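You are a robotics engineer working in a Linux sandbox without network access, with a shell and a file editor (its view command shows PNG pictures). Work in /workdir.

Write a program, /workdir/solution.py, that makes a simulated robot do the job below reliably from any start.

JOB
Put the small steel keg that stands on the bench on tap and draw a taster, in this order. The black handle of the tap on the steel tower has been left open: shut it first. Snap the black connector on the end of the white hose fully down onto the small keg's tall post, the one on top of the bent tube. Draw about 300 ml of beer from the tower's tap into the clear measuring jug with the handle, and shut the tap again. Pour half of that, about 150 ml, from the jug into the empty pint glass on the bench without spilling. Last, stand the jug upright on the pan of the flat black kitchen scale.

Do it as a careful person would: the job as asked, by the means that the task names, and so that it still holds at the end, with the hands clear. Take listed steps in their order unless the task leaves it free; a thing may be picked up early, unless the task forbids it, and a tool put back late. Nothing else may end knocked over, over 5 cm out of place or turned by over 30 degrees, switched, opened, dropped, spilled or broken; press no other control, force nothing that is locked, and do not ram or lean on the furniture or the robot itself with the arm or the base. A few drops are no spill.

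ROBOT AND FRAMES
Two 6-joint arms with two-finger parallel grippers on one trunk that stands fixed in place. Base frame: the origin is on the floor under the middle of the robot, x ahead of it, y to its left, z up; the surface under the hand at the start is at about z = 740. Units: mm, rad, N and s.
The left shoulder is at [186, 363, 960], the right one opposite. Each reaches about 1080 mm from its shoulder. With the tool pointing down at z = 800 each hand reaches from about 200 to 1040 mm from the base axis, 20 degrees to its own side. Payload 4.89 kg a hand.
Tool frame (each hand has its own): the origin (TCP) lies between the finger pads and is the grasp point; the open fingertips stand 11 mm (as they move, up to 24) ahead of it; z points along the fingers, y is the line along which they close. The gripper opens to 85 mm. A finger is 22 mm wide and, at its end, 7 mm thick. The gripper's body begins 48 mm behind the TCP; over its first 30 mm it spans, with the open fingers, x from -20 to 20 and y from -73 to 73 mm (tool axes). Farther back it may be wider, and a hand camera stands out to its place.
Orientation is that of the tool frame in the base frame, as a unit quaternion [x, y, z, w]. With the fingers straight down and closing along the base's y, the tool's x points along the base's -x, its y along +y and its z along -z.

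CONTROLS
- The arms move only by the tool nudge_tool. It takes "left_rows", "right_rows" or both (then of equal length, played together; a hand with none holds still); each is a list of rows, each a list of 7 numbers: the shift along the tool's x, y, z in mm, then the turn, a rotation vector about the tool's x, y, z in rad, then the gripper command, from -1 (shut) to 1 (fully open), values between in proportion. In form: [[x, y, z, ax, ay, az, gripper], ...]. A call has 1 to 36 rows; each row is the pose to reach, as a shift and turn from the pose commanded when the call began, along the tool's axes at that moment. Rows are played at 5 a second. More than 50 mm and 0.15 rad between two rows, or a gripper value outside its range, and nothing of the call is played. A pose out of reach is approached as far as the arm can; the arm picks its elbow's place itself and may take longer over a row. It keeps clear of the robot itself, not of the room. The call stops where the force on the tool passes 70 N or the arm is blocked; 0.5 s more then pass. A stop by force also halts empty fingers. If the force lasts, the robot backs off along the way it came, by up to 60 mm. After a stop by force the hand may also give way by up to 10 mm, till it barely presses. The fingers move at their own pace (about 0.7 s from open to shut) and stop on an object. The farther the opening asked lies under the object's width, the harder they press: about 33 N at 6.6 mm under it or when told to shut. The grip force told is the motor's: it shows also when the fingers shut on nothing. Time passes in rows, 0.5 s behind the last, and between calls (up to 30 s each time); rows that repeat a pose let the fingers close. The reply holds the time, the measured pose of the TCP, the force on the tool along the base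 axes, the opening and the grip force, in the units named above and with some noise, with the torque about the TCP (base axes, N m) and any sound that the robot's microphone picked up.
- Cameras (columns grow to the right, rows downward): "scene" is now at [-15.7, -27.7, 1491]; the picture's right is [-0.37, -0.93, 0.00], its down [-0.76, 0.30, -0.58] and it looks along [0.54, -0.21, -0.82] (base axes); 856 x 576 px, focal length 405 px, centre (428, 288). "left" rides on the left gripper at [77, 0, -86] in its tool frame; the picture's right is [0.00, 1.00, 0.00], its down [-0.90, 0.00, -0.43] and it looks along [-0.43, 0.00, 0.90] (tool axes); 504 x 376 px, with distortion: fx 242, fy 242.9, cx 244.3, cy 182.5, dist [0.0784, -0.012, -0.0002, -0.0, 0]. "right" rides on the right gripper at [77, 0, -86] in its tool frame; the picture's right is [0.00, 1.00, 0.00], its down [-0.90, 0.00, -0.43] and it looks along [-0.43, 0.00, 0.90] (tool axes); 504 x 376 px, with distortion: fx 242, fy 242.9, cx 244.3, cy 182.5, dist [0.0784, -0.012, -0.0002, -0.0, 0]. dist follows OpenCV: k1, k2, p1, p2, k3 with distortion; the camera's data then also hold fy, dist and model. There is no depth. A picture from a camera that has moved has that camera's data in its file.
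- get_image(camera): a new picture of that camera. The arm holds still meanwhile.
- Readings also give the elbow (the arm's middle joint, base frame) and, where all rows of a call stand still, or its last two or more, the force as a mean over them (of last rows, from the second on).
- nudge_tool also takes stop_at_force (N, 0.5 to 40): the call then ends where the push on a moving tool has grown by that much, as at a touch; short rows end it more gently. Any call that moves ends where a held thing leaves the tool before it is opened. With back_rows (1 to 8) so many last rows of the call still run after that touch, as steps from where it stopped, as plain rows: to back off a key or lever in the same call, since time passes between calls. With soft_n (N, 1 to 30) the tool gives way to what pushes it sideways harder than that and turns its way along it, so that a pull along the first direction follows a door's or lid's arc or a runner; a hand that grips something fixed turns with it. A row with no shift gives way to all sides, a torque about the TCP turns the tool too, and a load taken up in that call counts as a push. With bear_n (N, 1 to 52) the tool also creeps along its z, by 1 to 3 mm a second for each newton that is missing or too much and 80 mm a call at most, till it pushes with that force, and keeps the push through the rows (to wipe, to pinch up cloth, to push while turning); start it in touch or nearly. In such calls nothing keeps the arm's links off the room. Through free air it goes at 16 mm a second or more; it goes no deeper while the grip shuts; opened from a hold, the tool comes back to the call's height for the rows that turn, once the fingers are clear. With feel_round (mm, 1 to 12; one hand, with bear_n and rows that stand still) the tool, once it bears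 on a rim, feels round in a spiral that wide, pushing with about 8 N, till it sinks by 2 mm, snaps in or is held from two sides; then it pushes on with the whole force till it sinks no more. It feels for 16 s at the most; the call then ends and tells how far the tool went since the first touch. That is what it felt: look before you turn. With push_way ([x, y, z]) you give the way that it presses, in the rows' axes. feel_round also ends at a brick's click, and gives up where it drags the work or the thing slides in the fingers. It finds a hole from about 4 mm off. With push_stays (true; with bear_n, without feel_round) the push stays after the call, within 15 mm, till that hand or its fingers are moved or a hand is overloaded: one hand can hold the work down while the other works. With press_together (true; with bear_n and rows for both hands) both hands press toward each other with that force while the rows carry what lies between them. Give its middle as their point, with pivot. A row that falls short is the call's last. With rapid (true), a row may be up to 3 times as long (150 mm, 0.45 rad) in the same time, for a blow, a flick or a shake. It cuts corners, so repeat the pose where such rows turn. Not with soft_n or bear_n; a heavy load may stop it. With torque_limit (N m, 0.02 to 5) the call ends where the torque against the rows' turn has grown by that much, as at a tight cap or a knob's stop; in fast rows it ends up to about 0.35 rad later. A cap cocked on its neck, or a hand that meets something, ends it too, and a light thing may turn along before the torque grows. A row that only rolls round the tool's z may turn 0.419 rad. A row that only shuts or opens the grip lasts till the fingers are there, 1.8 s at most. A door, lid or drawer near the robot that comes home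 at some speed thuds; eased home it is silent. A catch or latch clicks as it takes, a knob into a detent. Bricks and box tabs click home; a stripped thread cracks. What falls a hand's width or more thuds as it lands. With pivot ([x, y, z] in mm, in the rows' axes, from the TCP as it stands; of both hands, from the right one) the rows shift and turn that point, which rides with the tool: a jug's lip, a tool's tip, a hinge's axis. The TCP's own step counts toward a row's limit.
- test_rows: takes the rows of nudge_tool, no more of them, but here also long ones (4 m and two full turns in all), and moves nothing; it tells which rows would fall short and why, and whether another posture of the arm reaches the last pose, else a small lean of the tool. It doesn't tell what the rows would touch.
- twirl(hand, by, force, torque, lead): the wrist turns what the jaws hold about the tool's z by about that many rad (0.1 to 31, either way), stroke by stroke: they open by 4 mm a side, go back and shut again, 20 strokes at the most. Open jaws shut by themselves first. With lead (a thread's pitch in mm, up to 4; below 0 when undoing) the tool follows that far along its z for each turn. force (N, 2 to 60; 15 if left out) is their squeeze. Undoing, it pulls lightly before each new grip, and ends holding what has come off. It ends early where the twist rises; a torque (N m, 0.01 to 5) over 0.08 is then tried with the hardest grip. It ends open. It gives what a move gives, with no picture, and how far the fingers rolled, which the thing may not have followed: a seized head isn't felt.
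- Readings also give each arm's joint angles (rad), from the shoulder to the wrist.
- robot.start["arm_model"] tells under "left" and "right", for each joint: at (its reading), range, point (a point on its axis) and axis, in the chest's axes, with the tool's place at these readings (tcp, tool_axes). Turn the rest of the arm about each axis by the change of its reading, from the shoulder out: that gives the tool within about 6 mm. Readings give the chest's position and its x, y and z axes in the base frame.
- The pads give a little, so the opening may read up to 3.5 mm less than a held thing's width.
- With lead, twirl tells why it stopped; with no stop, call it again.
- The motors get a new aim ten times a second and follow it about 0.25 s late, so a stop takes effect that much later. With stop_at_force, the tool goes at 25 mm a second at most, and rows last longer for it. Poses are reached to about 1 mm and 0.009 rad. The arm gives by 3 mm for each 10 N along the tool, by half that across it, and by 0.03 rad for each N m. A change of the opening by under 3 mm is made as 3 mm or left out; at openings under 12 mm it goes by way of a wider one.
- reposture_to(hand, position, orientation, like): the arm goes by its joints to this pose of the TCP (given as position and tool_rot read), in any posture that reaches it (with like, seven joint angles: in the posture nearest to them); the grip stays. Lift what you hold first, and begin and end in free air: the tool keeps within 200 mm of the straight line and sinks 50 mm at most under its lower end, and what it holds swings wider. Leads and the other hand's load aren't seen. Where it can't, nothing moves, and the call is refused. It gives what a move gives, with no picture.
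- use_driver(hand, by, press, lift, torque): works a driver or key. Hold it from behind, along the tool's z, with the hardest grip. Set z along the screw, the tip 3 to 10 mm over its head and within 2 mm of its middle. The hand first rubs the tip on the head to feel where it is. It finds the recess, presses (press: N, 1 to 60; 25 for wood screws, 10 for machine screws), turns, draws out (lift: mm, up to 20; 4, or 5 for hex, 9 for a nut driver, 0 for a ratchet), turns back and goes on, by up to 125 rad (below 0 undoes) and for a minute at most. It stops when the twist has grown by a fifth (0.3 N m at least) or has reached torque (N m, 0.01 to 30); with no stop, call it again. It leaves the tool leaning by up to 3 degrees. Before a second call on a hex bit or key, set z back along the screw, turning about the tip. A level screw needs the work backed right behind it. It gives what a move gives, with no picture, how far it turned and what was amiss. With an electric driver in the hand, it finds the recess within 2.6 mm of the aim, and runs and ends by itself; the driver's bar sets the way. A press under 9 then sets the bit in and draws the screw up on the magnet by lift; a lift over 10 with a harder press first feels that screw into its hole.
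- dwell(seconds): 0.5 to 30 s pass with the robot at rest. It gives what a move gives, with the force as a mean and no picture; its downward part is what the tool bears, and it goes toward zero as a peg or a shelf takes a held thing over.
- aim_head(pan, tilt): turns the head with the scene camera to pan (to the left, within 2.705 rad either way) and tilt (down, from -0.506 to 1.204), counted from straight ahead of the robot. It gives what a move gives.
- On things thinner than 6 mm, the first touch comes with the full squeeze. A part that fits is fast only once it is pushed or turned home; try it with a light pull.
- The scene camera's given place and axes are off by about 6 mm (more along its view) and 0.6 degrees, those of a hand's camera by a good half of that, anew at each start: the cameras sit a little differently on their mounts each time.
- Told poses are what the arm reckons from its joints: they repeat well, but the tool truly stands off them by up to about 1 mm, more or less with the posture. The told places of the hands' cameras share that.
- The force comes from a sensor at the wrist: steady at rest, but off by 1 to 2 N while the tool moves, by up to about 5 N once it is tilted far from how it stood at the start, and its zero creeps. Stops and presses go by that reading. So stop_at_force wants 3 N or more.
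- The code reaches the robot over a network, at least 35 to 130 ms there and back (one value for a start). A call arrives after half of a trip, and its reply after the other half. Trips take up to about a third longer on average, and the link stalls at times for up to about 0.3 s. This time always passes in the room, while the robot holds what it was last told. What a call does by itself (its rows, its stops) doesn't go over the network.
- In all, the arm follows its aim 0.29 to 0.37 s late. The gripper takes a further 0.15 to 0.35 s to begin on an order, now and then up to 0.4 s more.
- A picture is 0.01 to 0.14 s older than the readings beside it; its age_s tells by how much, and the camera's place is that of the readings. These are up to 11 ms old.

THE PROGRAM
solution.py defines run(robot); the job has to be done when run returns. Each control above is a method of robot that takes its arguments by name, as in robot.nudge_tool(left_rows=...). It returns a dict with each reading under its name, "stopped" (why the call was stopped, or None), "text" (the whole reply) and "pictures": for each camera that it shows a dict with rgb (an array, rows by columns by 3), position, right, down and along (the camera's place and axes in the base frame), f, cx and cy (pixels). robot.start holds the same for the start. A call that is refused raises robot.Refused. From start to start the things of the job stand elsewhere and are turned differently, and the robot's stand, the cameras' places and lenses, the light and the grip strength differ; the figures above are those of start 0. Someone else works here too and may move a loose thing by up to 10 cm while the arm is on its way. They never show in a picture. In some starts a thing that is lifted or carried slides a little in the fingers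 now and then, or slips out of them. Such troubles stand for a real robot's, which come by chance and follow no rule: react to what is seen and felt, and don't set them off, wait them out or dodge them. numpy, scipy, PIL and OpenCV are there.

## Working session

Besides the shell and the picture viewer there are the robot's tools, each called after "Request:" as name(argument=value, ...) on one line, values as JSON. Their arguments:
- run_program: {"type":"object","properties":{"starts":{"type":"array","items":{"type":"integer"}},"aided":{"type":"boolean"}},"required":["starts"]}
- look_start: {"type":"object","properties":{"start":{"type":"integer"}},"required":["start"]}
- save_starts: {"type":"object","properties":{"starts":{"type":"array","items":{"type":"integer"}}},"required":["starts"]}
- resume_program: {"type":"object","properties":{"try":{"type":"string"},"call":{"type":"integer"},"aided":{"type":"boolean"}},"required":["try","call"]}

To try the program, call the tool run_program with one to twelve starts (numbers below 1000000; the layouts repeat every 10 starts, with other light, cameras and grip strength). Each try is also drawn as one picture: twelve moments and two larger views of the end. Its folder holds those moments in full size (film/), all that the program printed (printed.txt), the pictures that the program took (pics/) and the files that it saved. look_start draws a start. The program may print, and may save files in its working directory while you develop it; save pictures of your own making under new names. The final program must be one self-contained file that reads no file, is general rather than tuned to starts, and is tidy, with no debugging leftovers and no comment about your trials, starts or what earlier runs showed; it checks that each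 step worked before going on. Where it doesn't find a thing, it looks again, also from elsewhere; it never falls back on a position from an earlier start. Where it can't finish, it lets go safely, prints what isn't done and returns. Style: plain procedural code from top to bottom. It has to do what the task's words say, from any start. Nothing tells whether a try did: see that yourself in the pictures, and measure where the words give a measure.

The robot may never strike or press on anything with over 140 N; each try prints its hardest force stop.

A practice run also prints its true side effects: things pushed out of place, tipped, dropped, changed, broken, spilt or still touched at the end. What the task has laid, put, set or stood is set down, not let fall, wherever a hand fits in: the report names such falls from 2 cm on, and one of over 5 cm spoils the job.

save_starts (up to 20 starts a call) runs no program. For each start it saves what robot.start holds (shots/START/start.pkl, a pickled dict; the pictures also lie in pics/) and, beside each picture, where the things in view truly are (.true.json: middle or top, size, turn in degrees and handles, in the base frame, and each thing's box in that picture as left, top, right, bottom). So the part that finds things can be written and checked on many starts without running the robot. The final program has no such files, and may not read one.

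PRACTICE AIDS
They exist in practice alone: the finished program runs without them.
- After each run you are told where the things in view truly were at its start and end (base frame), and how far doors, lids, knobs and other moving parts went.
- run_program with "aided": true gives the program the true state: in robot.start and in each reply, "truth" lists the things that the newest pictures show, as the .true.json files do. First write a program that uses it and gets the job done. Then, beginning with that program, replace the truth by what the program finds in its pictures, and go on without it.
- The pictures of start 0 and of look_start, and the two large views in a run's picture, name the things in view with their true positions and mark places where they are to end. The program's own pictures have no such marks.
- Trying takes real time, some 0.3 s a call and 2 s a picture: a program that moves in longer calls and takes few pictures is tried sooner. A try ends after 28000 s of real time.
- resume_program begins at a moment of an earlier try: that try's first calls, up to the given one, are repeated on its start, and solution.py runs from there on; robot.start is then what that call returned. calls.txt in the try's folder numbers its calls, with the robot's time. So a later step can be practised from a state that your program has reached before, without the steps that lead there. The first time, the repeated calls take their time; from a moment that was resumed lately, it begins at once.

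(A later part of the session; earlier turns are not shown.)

```bash
cd /workdir; ls; wc -l src/*.py; cat src/c_find.py
```

```text
pics
runs
shots
solution.py
src
src_026
src_035
src_038
src_041
start0
tmp
   284 src/a_motion.py
    24 src/b_look.py
   174 src/b_match.py
   127 src/b_models.py
   429 src/c_find.py
    72 src/c_stub.py
   604 src/d_steps.py
    11 src/e10.py
    28 src/e11.py
    22 src/e12.py
    27 src/e9.py
    38 src/e_run.py
    19 src/final.py
    62 src/mock.py
    20 src/t1.py
    13 src/t2.py
    12 src/t3.py
    18 src/t4.py
    20 src/x_dbg.py
     4 src/x_draw.py
    36 src/x_jug.py
    38 src/x_shift.py
  2082 total
# ---------------------------------------------------------------- looking

def snapshot(robot, hand):
    reply = robot.get_image(camera=hand)
    log_truth(reply)
    return {name: np.array(value) for name, value in reply['pictures'][hand].items() if name in VIEW_DATA}


def picture(robot, hand):
    """A picture at rest. The camera's place is corrected by what its view of the fingers has shown."""
    note(robot.dwell(seconds=0.5))
    view = {**snapshot(robot, hand), 'opening': readings[hand + '_width']}
    if hand in mounts:
        view['position'] = view['position'] - pose(hand)[1] @ mounts[hand]['error']
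    return view


def held_view(robot, hand):
    """A picture in the tool's frame, for what the fingers hold."""
    return {**snapshot(robot, hand), **mounts[hand]}


def calibrate(hand, views, poses):
    """Finds how far the hand's camera sits from its told place, from the open fingers in several pictures."""
    views = [seen_from(view, *tool) for view, tool in zip(views, poses)]
    mount = {name: np.mean([view[name] for view in views], axis=0) for name in ('position', 'right', 'down', 'along')}
    bare = [{**view, **mount} for view in views]
    for view in bare:
        view.pop('opening')
    error, _ = match(bare, fingers_model, np.zeros(3), [12, 10.5, 16.5], [1.5] * 3)
    log('calibrate', hand, error, _)
    mounts[hand] = {**mount, 'position': mount['position'] - error, 'error': error}


def wide_views(robot, hand, shift=0):
    """Pictures of the hand's half of the bench from high above it."""
    set_grip(robot, hand, 85)
    views, poses = [], []
    for ahead, aside, height, lean in LOOKOUTS:
        place = np.array([ahead + shift, -SIDE[hand] * (aside - shift), height], float)
        if travel(robot, hand, place, turn(Y, -lean) @ frame(-Z, -X)):
            views.append(picture(robot, hand))
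            poses.append(pose(hand))
            keep('survey', views[-1])
    require(views and park(robot, hand), 'the %s arm cannot look over the bench' % hand)
    if hand not in mounts:
        calibrate(hand, views, poses)
        for view, (_, axes) in zip(views, poses):
            view['position'] = view['position'] - axes @ mounts[hand]['error']
    return views


def look_at(robot, hand, target, distance, azimuths, elevation):
    """A list with a picture of the target from the first of these directions where the hand has room, if any."""
    for azimuth in azimuths:
        sight = np.cos(elevation) * heading(azimuth) - np.sin(elevation) * Z
        for roll in (0, 0.8, -0.8, 1.6, -1.6, np.pi):
            axes = frame(sight, -heading(azimuth) - Z) @ turn(Z, roll) @ turn(Y, CLEAR_VIEW)
            place = target - distance * sight - axes @ CAMERA_AT
            if clearance(hand, inverse(hand, place, axes), loads.get(hand)) > 30 and travel(robot, hand, place, axes):
                return [picture(robot, hand)]
    return []


def look_down(robot, hand, target, distance, elevation=1.45):
    ahead = np.arctan2(*(target - ARM_BASE[hand])[1::-1])
    views = look_at(robot, hand, target, distance, ahead + np.array([0, 0.6, -0.6, 1.3, -1.3, 3.1]), elevation)
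    return views or look_at(robot, hand, target, distance, ahead + np.array([0, 0.6, -0.6]), elevation - 0.45)


# ---------------------------------------------------------------- what is known to be in the way

def mark_keg(foot):
    found['keg'] = foot
    obstacles['keg'] = [(*foot[:2], KEG_RADIUS + 9, 0, foot[2] + KEG_HEIGHT + 28)]
    obstacles['post'] = [(*foot[:2], 70, 0, foot[2] + POST_HEIGHT + 10)]


def mark_post(figures):
    tip, axis = figures[:3], np.array([*figures[3:], np.sqrt(1 - figures[3:] @ figures[3:])])
    found['post'] = tip, axis
    obstacles['post'] = [(*found['keg'][:2], 60, 0, tip[2] - 95), (*tip[:2], 22, 0, tip[2])]


def mark_tap(pivot, angle):
    axes = turn(Z, angle)
    found['tap'] = pivot, axes

    def column(ahead, aside, radius, bottom, top):
        return (*(pivot + axes @ [ahead, aside, 0])[:2], radius, pivot[2] + bottom, pivot[2] + top)

    obstacles['tap'] = [column(80, 0, 42, -300, 38), column(15, 0, 22, -45, 15), column(0, 0, 14, 0, 104)]
    obstacles['open handle'] = [column(-25, 0, 30, 20, 100)]
    obstacles['spout'] = [column(-SPOUT_AHEAD + 8, 0, 16, -80, -10)]
    obstacles['gas supply'] = [column(45, 270, 75, -300, 260), column(0, 215, 45, -300, 110),
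                               column(-50, 185, 40, -300, -60)]


def mark_jug(foot, angle):
    found['jug'] = foot, angle
    obstacles['jug'] = [(*foot[:2], JUG_RADIUS + 8, 0, foot[2] + JUG_HEIGHT),
                        (*(foot + 85 * heading(angle))[:2], 20, 0, foot[2] + JUG_HEIGHT - 12)]


def mark_glass(rim):
    found['glass'] = rim
    obstacles['glass'] = [(*rim[:2], GLASS_RADIUS + 4, 0, rim[2])]


# ---------------------------------------------------------------- finding the things

def search(views, thing):
    """The likeliest places of a thing anywhere on the bench, as figures with their fit."""
    model, height, turns, spans, steps, reach = {
        'keg': (keg_model, 0, [], [], [12, 12, 0], 3),
        'tap': (tap_model, TAP_HEIGHT, [0, TAP_OPEN], [0.7, 0], [12, 12, 0, 0.35, 0], 2.5),
        'jug': (ring_model(JUG_RADIUS), JUG_RIM, [], [], [6, 6, 0], 2),
        'glass': (ring_model(GLASS_RADIUS), GLASS_HEIGHT, [], [], [6, 6, 0], 2),
        'scale': (scale_model, PAN_HEIGHT, [0], [3.1], [24, 24, 0, 0.26], 4),
        'plug': (lump_model, PLUG_RADIUS, [0], [1.57], [7, 7, 0, 0.52], 2)}[thing]
    eyes = np.array([view['position'][1] for view in views])
    guess = np.array([580, (eyes.min() + eyes.max()) / 2, BENCH + height, *turns])
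    return matches(views, model, guess, [400, np.ptp(eyes) / 2 + 220, 0, *spans], steps, reach, 8)


def survey(robot):
    """Finds the things of the job, roughly, and the bare places between them."""
    views = []
    for shift, least in ((0, 0.2), (70, 0.17), (-50, 0.12)):
        views += wide_views(robot, 'left', shift) + wide_views(robot, 'right', shift)
        (keg, keg_fit), (tap, tap_fit) = search(views, 'keg')[0], search(views, 'tap')[0]
        log('survey', keg, keg_fit, tap, tap_fit)
        if min(keg_fit, tap_fit) > least:
            break
    else:
        raise RuntimeError('the keg or the tap is not to be seen')
    mark_keg(keg)
    mark_tap(tap[:3], tap[3])
    rough = {thing: search(views, thing)[0] for thing in ('jug', 'glass', 'scale')}
    log(rough)
    found['glass'], found['scale'] = rough['glass'][0], rough['scale'][0]
    found['jug'] = np.array([*rough['jug'][0][:2], BENCH]), 0.0
    lumps = [figures for figures, _ in search([view for view in views if view['position'][1] < 0], 'plug')]
    found['plug'] = next((lump for lump in lumps if np.linalg.norm(lump[:3] - found['scale'][:3]) > 130), lumps[0])
    find_jug(robot, 'left')
    find_glass(robot)
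    places = [keg, tap[:3] - 150 * heading(tap[3]), found['jug'][0], found['glass'], found['scale'][:3] - 60 * X]
    found['spots'] = bare_spots(views, [place[:2] for place in places])


def bare_spots(views, places):
    """Points, in the area that these places span, round which the pictures show nothing but the bench's wood."""
    low, high = np.min(places, axis=0) - 60, np.max(places, axis=0) + 60
    grid = np.dstack(np.broadcast_arrays(*np.ogrid[low[0]:high[0]:5, low[1]:high[1]:5], BENCH))
    votes = 0
    for view in views:
        pixels = project(view, grid)
        seen, colour = in_sight(view, pixels), sample(layer(view, 'any', 1.5), pixels)
        if seen.sum() > 300:
            usual = np.percentile(colour[seen], 60, axis=0)
            wood = np.all(colour[..., :2] > usual[:2] / 2, axis=2) & (np.abs(colour[..., 2] - usual[2]) < 0.25)
            votes = votes + seen * (wood - 0.4)
    bare = cv2.erode(np.uint8(votes > 0), cv2.getStructuringElement(cv2.MORPH_ELLIPSE, (23, 23)), borderValue=0)
    return grid[::4, ::4][bare[::4, ::4] > 0]


def locate(robot, hand, thing, place, distance, fit_to, least, elevation=1.45):
    """Looks where a thing was last seen, then all over the hand's half of the bench, and last straight at it."""
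    others = [np.array([x, -SIDE[hand] * y, place[2]]) for x in range(270, 900, 150) for y in (-100, 130, 360, 590)]
    others.sort(key=lambda other: np.linalg.norm(other - place))
    for target, far in [(place, distance), (place, 1.4 * distance)] + [(other, 1.2 * distance) for other in others]:
        for _ in range(3):
            views = look_down(robot, hand, target, far, elevation)
            figures, fit = fit_to(views, target) if views else (target, 0)
            keep(thing, *views)
            log(thing, target, figures, fit)
            centred = np.linalg.norm(figures[:2] - target[:2]) < 40
            if centred and fit > least:
                return figures
            if centred or fit < 0.5 * least:
                break
            target, far = np.array([*figures[:2], place[2]]), distance
    raise RuntimeError('the %s is not to be found' % thing)


def standing_jug(views, near):
    """The jug on the bench, or raised as on the drip tray, and how well it fits."""
    rim, _ = max((match(views, ring_model(JUG_RADIUS), [*near[:2], floor + JUG_RIM], [120, 120, 0], [3, 3, 0], 2.5)
                  for floor in (BENCH, BENCH + TRAY_HEIGHT)), key=lambda pair: pair[1])
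    return match(views, jug_model, [*(rim - JUG_RIM * Z), 0], [3, 3, 0, np.pi], [1.5, 1.5, 0, 0.08])


def find_jug(robot, hand):
    foot = found['jug'][0]
    elevation = 1.45 if foot[2] < BENCH + 5 else 1.25
    figures = locate(robot, hand, 'jug', foot + JUG_HEIGHT * Z, 260, standing_jug, 0.25, elevation)
    mark_jug(figures[:3], figures[3])


def jug_is_there(robot, hand):
    """From just above the jug: whether it stands where it was thought to. Corrects its place."""
    (foot, angle), side = found['jug'], found['side']
    view, grip = picture(robot, hand), foot + turn(Z, angle) @ JUG_GRIP
    keep('jugnear', view)
    model = rim_arc_model(np.degrees(found['offset']) + 12 * side, np.degrees(found['offset']) + 88 * side)
    figures, fit = match([view], model, [*grip, angle, 0, 0], [15, 15, 0, 0, 0, 0], [1.5, 1.5, 0, 0, 0, 0], 3.5)
    log('jugnear', figures[:3] - grip, fit)
    if fit < 0.4 or np.linalg.norm(figures[:3] - grip) > 12:
        return False
    mark_jug(foot + figures[:3] - grip, angle)
    return True


def jug_in_hand(robot, hand):
    """The tool's pose in the frame of the jug that it holds, or None if the jug has gone."""
    if readings[hand + '_width'] < 35:
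        return None
    grip, axes = fresh_hold(found['side'])
    view = held_view(robot, hand)
    keep('jughand', view)
    figures, fit = match([seen_from(view, 0 * Z, axes.T)], rim_arc_model(24 * found['side'], 72 * found['side']),
                         [1.5, 0, -15, 0, -0.03, 0], [0, 0, 27, 0, 0.06, 0], [0.3, 0.3, 1, 0, 0.02, 0], 3.5)
    log('held', figures, fit)
    if fit < 0.3:
        return found['hold']
    sag = turn(Y, (figures[4] - JUG_SAG) / 2)
    return grip - sag.T @ figures[:3], sag.T @ axes


def standing_glass(views, near):
    return match(views, ring_model(GLASS_RADIUS), near, [120, 120, 0], [3, 3, 0], 2.5)


def find_glass(robot):
    mark_glass(locate(robot, 'left', 'glass', found['glass'], 250, standing_glass, 0.35))


def rim_is_there(robot, radius, rim, least):
    """Whether the left hand's camera shows a rim of this radius where it was thought to be."""
    view = picture(robot, 'left')
    keep('watch', view)
    place, fit = match([view], ring_model(radius), rim, [12, 12, 0], [2, 2, 0], 2.5)
    log('watch', place - rim, fit)
    return fit > least and np.linalg.norm(place - rim) < 8


def jug_is_on_scale(robot):
    """From aside, since the rim does not show against the black pan: whether the jug stands upright on it."""
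    pan, angle = pan_centre(), found['jug'][1]
    for elevation in (0.8, 0.6):
        for view in look_down(robot, 'right', pan + JUG_HEIGHT * Z, 280, elevation):
            keep('final', view)
            _, fit = match([view], jug_model, [*pan, angle], [30, 30, 0, 0], [2, 2, 0, 0.05])
            log('final', fit)
            if fit > 0.15:
                return True
    return False


def lying_scale(views, near):
    return match(views, scale_model, [*near, 0], [120, 120, 0, np.pi], [8, 8, 0, 0.08], 4)


def find_scale(robot):
    found['scale'] = locate(robot, 'right', 'scale', found['scale'][:3], 380, lying_scale, 0.45)


def scale_is_there(robot):
    """From above the scale: whether it lies where it was thought to."""
    view = picture(robot, 'right')
    keep('scalenear', view)
    figures, fit = match([view], scale_model, found['scale'], [110, 110, 0, 0.5], [4, 4, 0, 0.05], 4)
    log('scalenear', figures, fit)
    return fit > 0.3 and np.linalg.norm(figures[:2] - found['scale'][:2]) < 15


def pan_centre():
    return found['scale'][:3] + PAN_AHEAD * heading(found['scale'][3])


def tap_yaw():
    return np.arctan2(found['tap'][1][1, 0], found['tap'][1][0, 0])


def find_tap(robot):
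    """Finds the tap exactly, from two sides. Returns how far it is open."""
    for distance in (270, 340):
        pivot, yaw = found['tap'][0], tap_yaw()
        views = [view for azimuths in ([0.25, 0.1, 0.4], [-0.6, -0.4, -0.8]) for view in
                 look_at(robot, 'left', pivot - 20 * heading(yaw) - 10 * Z, distance, yaw + np.array(azimuths), 0.75)]
        if len(views) == 2:
            keep('tap', *views)
            figures, fit = match(views, tap_model, [*pivot, yaw, 0.28], [12, 12, 0, 0.1, 0.28], [3, 3, 0, 0.05, 0.07])
            log('tap', figures, fit)
            if fit > 0.3:
                mark_tap(figures[:3], figures[3])
                return figures[4]
    raise RuntimeError('the tap handle is not to be seen')


def tap_angle(robot):
    pivot, yaw = found['tap'][0], tap_yaw()
    for azimuths in ([-0.6, -0.4], [-0.8, -0.9], [0.5, 0.3]):
        for view in look_at(robot, 'left', pivot + 40 * Z, 250, yaw + np.array(azimuths), 0.75):
            keep('tapangle', view)
            figures, fit = match([view], handle_model, [*pivot, yaw, 0.28], [0, 0, 0, 0, 0.4], [0.7, 0.7, 0.3, 0, 0.04])
            log('tapangle', figures, fit)
            if fit > 0.35:
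                return figures[4]
    raise RuntimeError('the tap handle is not to be seen')


def insert_axes():
    """Tool axes at the post: x along it, and z the way that leaves elbow and wrist farthest from stretched."""
    tip, axis = found['post']

    def ease(axes):
        q = inverse('right', tip + 60 * axis, axes)
        return -1 if q is None else min(q[2], 1.5 * q[4])

    return max((frame(np.cross(np.cross(axis, heading(a)), axis), axis) for a in np.radians(np.arange(100, 180, 5))),
               key=ease)


def post_figures():
    tip, axis = found['post']
    return np.array([*tip, *axis[:2]])


def post_from_afar(robot, least):
    """Looks at the keg's top from two sides. False if the tall post does not show well enough."""
    top = found['keg'] + (POST_HEIGHT - 30) * Z
    views = [view for azimuth in (1.6, 2.2)
             for view in look_at(robot, 'right', top, 240, azimuth + np.array([0, -0.15, 0.15, -0.3]), 0.35)]
    if len(views) < 2:
        return False
    keep('postfar', *views)
    keg, _ = match(views, lambda figures, eye: post_model(post_on_keg(figures), eye), [*found['keg'], 0],
                   [12, 12, 6, np.pi], [4, 4, 3, 0.12])
    figures, fit = match(views, post_model, post_on_keg(keg[None])[0], [2, 2, 6, 0, 0], [2, 2, 2, 0.03, 0.03])
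    log('postfar', figures, fit)
    if fit > least:
        mark_post(figures)
    return fit > least


def post_from_near(robot):
    """Corrects the post's place from close by, with the hand turned as it will bring the connector."""
    tip, axes, views = found['post'][0], insert_axes(), []
    for shift in ([0, -50, -70], [0, 45, -70], [10, 0, -45]):
        move = glide if views else travel
        if move(robot, 'right', tip + axes @ shift, axes):
            views.append(picture(robot, 'right'))
            keep('post', views[-1])
    if views:
        glide(robot, 'right', aims['right'][0] - 50 * axes[:, 2])
    if len(views) < 3:
        return False
    figures, fit = match(views, post_model, post_figures(), [9, 9, 6, 0.06, 0.06], [1.5, 1.5, 1.5, 0.03, 0.03])
    log('post', figures, fit)
    if fit > 0.5:
        mark_post(figures)
    return fit > 0.5


def find_post(robot):
    set_grip(robot, 'right', 85)
    for shift, least in ((40, 0.58), (80, 0.53), (-40, 0.48)):
        if post_from_afar(robot, least) and post_from_near(robot):
            return
        mark_keg(search(wide_views(robot, 'right', shift), 'keg')[0][0])
    raise RuntimeError('the tall post is not to be seen')


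def post_is_there(robot):
    """With the connector over the post: whether the post's tip shows below it."""
    view = picture(robot, 'right')
    keep('postheld', view)
    view.pop('opening')
    _, fit = match([view], tip_model, post_figures(), [4, 4, 0, 0, 0], [1, 1, 0.3, 0, 0])
    log('postheld', fit)
    return fit > 0.35


def lying_plug(views, near):
    """The connector on the bench, with its barb to either side, and how well it fits."""
    return max((match(views, plug_model, [*near, 0, 0, roll], [120, 120, 0, np.pi, 0, 0], [5, 5, 0, 0.26, 0, 0], 2.5)
                for roll in (0, np.pi)), key=lambda pair: pair[1])


def find_plug(robot):
    found['plug'] = locate(robot, 'right', 'connector', found['plug'][:3], 240, lying_plug, 0.45)


def plug_is_there(robot):
    """From just above the connector: whether it lies where it was thought to. Corrects its place."""
    view = picture(robot, 'right')
    keep('plugnear', view)
    figures, fit = match([view], plug_model, found['plug'], [12, 12, 0, 0.3, 0, 0], [2, 2, 0, 0.1, 0, 0])
    log('plugnear', figures, fit)
    if fit < 0.4 or np.linalg.norm(figures[:2] - found['plug'][:2]) > 10:
        return False
    found['plug'] = figures
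    return True


def plug_in_hand(robot):
    """The connector's pose in the tool's frame, as figures, or None if it has turned in the fingers or has gone."""
    if not 17 < readings['right_width'] < 30:
        return None
    view, figures = held_view(robot, 'right'), found['grip'].copy()
    keep('plughand', view)
    slide, fit = match([view], mouth_model(figures[:3]), [0], [12], [0.5])
    if fit > 0.45 and abs(slide[0]) > 1.5:
        figures[:3] = slid(figures[:3], slide)
    log('plughand', slide, fit, figures, score([view], plug_model, figures[None], 2.5))
    return figures if score([view], plug_model, figures[None], 2.5)[0] > 0.13 else None


def plug_depth(robot):
    """How far down the post the connector is seen to be, or None if it is not seen there."""
    view = seen_from(picture(robot, 'right'), found['post'][0], aims['right'][1])
    keep('seated', view)
    figures, fit = match([view], plug_model, [0, 0, 0, 0, 0, found['grip'][5]], [24, 2, 0, 0, 0, 0.6],
                         [1.5, 2, 0.2, 0.02, 0, 0.3])
    log('seated', figures, fit)
    return COLLAR - figures[0] if fit > 0.25 else None
```

```bash
cd /workdir; cat src/b_match.py; cat tmp/t_mem.py; cat tmp/ed.py
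```

```text
# ---------------------------------------------------------------- matching outlines to pictures

def project(view, points):
    offset = points - view['position']
    depth = np.maximum(offset @ view['along'], 1)
    x, y = offset @ view['right'] / depth, offset @ view['down'] / depth
    k1, k2, p1, p2, k3 = view['dist']
    r2 = np.minimum(x * x + y * y, 3)
    gain = 1 + r2 * (k1 + r2 * (k2 + r2 * k3))
    x, y = x * gain + 2 * p1 * x * y + p2 * (r2 + 2 * x * x), y * gain + p1 * (r2 + 2 * y * y) + 2 * p2 * x * y
    return np.stack([view['cx'] + view['f'] * x, view['cy'] + view['fy'] * y], axis=-1)


def seen_from(view, place, axes):
    """The view with its camera's place and axes told in another frame."""
    return {**view, 'position': (view['position'] - place) @ axes,
            **{name: view[name] @ axes for name in ('right', 'down', 'along')}}


def sample(image, pixels):
    flat = np.clip(pixels, -9, 9999).astype(np.float32).reshape(len(pixels), -1, 2)
    values = cv2.remap(image, flat, None, cv2.INTER_LINEAR, borderMode=cv2.BORDER_REPLICATE)
    return values.reshape(pixels.shape[:-1] + image.shape[2:])


def layer(view, kind, reach):
    """The picture as brightness, colour or warmth (wood is warm, steel is not), blurred to suit the reach."""
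    if (kind, reach) not in view:
        rgb = cv2.GaussianBlur(view['rgb'].astype(np.float32), (0, 0), 0.5 * reach)
        grey = rgb.mean(axis=2)
        warmth = (rgb[..., 0] - rgb[..., 2]) / (grey + 20)
        black, light = np.percentile(grey, [0.5, 75])
        rgb, grey = (rgb - black) / (light - black), (grey - black) / (light - black)
        layers = {'steel': 1.5 * warmth, 'black': np.minimum(rgb.max(axis=2), 0.6),
                  'any': np.dstack([grey, 1.5 * warmth, 3 * (rgb[..., 1] - grey)])}
        view[kind, reach] = layers.get(kind, grey).astype(np.float32)
    return view[kind, reach]


def seen_as(view, strokes):
    """Where the strokes lie in the picture, and the way across each of them, out of the body."""
    ends = project(view, strokes)
    along = ends[..., 1, :] - ends[..., 0, :]
    return ends.mean(axis=-2), along[..., ::-1] * [-1, 1] / (np.linalg.norm(along, axis=-1, keepdims=True) + 1e-6)


def in_sight(view, pixels):
    """Whether the pixels lie in the picture and not behind the fingers."""
    inside = np.all((pixels > 1) & (pixels < np.array(view['rgb'].shape[1::-1]) - 2), axis=-1)
    if 'opening' in view:
        inside &= (pixels[..., 1] < FINGER_ROW) | (np.abs(pixels[..., 0] - view['cx']) < 0.75 * view['opening'])
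    return inside


def evidence(view, middle, across, kind, reach):
    """How well (up to 1) the picture shows a thin dark line there, or the edge of a dark, a steel or any body."""
    reach = max(reach, 3.5) if kind == 'band' else reach
    image = layer(view, kind, reach)
    if kind in ('line', 'band'):
        sides = np.minimum(sample(image, middle + 2 * reach * across), sample(image, middle - 2 * reach * across))
        contrast = 2 * (sides - sample(image, middle)) / (sides + 0.15)
    else:
        contrast = sample(image, middle + reach * across) - sample(image, middle - reach * across)
        if kind == 'any':
            contrast = np.linalg.norm(contrast, axis=-1)
    return in_sight(view, middle) * contrast / (np.abs(contrast) + 0.15)


def score(views, model, figures, reach):
    """The mean evidence for each row of figures. A stroke out of sight counts as half a stroke without any."""
    total = count = 0
    for view in views:
        for kind, strokes in model(figures, view['position']):
            middle, across = seen_as(view, strokes)
            total = total + evidence(view, middle, across, kind, reach).sum(axis=1)
            count = count + (0.5 + 0.5 * in_sight(view, middle)).sum(axis=1)
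    return total / count


def refine(views, model, figures, steps, reach):
    """Draws each stroke to the best edge near it by robust least squares. A step is the doubt about a figure."""
    guess = figures
    for span in (2 * reach, 1.5 * reach, 2.5, 2, 1.5, 1.5):
        shifts, trials = np.linspace(-span, span, 21), figures + np.vstack([0 * steps, np.diag(steps / 10)])
        slopes, misses, trust = [], [], []
        for view in views:
            for kind, strokes in model(trials, view['position']):
                middle, across = seen_as(view, strokes)
                probes = middle[0] + shifts[:, None, None] * across[0]
                strength = evidence(view, probes, across[0], kind, max(1, span / 3))
                peak = np.maximum(strength - 0.9 * strength.max(axis=0), 0) + 1e-9
                misses.append(shifts @ peak / peak.sum(axis=0))
                trust.append(np.maximum(strength.max(axis=0), 0) ** 2 * (strength.argmax(axis=0) % 20 > 0))
                slopes.append(10 * ((middle[1:] - middle[0]) * across[0]).sum(axis=-1).T)
        slopes, misses, trust, change = np.vstack(slopes), np.hstack(misses), np.hstack(trust), 0 * steps
        for _ in range(4):
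            weighed = slopes.T * trust / (1 + (3 * (misses - slopes @ change) / span) ** 2)
            change = np.linalg.solve(weighed @ slopes + 0.05 * np.eye(len(steps)),
                                     weighed @ misses + 0.05 * (guess - figures) / (steps + 1e-9))
        figures = figures + change * steps
    return figures


def matches(views, model, guess, spans, steps, reach, count):
    """The best sets of figures within the spans round the guess, each with how well it fits the views, best first."""
    guess, steps = np.array(guess, float), np.array(steps, float)
    counts = np.round(np.array(spans) / (steps + 1e-9))
    cells = np.stack(np.meshgrid(*[np.arange(-n, n + 1) for n in counts]), axis=-1).reshape(-1, len(steps))
    scores = np.hstack([score(views, model, guess + some * steps, reach)
                        for some in np.array_split(cells, len(cells) // 2000 + 1)])
    fits = []
    while len(fits) < count and scores.max() > -1:
        cell = cells[scores.argmax()]
        scores[np.abs(cells - cell).max(axis=1) <= 2] = -1
        fits.append(refine(views, model, guess + cell * steps, steps, reach))
    return sorted(zip(fits, score(views, model, np.array(fits), 0.75 * reach)), key=lambda pair: -pair[1])


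def match(views, model, guess, spans, steps, reach=2.0):
    return matches(views, model, guess, spans, steps, reach, 5)[0]


def strokes_along(corners, length):
    """The line through the corners (rows of coordinates), cut into strokes of about this length."""
    corners = np.array(corners, float)
    points = np.vstack([np.linspace(a, b, max(1, round(np.linalg.norm(b - a) / length)), endpoint=False)
                        for a, b in zip(corners, corners[1:])] + [corners[-1]])
    return np.stack([points[:-1], points[1:]], axis=1)


def arc(radius, height, start=0, end=360, count=32):
    angles = np.radians(np.linspace(start, end, count + 1))
    return strokes_along(np.column_stack([radius * np.cos(angles), radius * np.sin(angles), 0 * angles + height]), 1e9)


def placed(strokes, origin, axes):
    """The strokes of a body's own frame at each of many places and axes."""
    return origin[:, None, None] + (strokes.reshape(-1, 3) @ np.swapaxes(axes, -1, -2)).reshape(-1, len(strokes), 2, 3)


def turned(rotations):
    return Rotation.from_rotvec(rotations).as_matrix()


def facing(origin, axis, eye):
    """Axes for bodies of revolution: z along the axis, and -y toward the eye, so that x is the side of the outline."""
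    axis = np.broadcast_to(axis, origin.shape)
    side = np.cross(axis, eye - origin)
    side /= np.linalg.norm(side, axis=-1, keepdims=True)
    return np.stack([side, np.cross(axis, side), axis], axis=-1)


def flanks(profile, length):
    """Both sides of the outline of a body of revolution, from its profile of (radius, height) going up."""
    right = strokes_along([(radius, 0, height) for radius, height in profile], length)
    return np.vstack([right, right[:, ::-1] * [-1, 1, 1]])


def silhouette(profile, origin, axis, eye, length):
    """The flanks and both ends of a body of revolution."""
    axes = facing(origin, axis, eye)
    parts = [placed(flanks(profile, length), origin, axes)]
    for (radius, height), start in ((profile[-1], 30), (profile[0], 210)):
        mirror = np.where((((eye - origin) * axis).sum(axis=1) > height)[:, None, None], 1, [1, -1, 1])
        end = arc(radius, height, start, start + 120, round(2 * radius / length) + 1)
        parts.append(placed(end, origin, axes * mirror))
    return np.hstack(parts)


def posed(figures):
    """Place and axes from figures that are x, y, z, heading, pitch and roll."""
    return figures[:, :3], Rotation.from_euler('ZYX', figures[:, 3:6]).as_matrix()


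import sys,json,resource,time,glob,cv2,numpy as np
sys.path.insert(0,'/workdir')
import solution as S
rss=lambda:resource.getrusage(resource.RUSAGE_SELF).ru_maxrss/1024
print('import',rss())
V=[]
for f in sorted(glob.glob('/workdir/runs/041_start243/pics/0*_[lr]*.json'))[2:]:
    d=json.load(open(f)); d={k:np.array(v) for k,v in d.items() if k in S.VIEW_DATA}; d['rgb']=cv2.imread(f[:-4]+'png')[...,::-1].copy(); d['opening']=85; V.append(d)
for t in ('keg','tap','jug','glass','scale'):
    t0=time.time(); r=S.search(V,t)[0]; print(t,r[0].round(1),round(r[1],2),'%.1fs'%(time.time()-t0),rss())
t0=time.time(); r=S.search(V[4:],'plug')[0]; print(r,time.time()-t0,rss())
import re,os
os.chdir('/workdir/src')
def sub(f,a,b):
    s=open(f).read(); assert s.count(a)==1,(f,a,s.count(a)); open(f,'w').write(s.replace(a,b))
def block(f,name,new):
    s=open(f).read(); m=re.search(r'^def %s\(.*?(?=^(?:def |# ---)|\Z)'%name,s,re.S|re.M); assert m,name
    open(f,'w').write(s[:m.start()]+(new.strip('\n')+'\n\n\n' if new else '')+s[m.end():])
```

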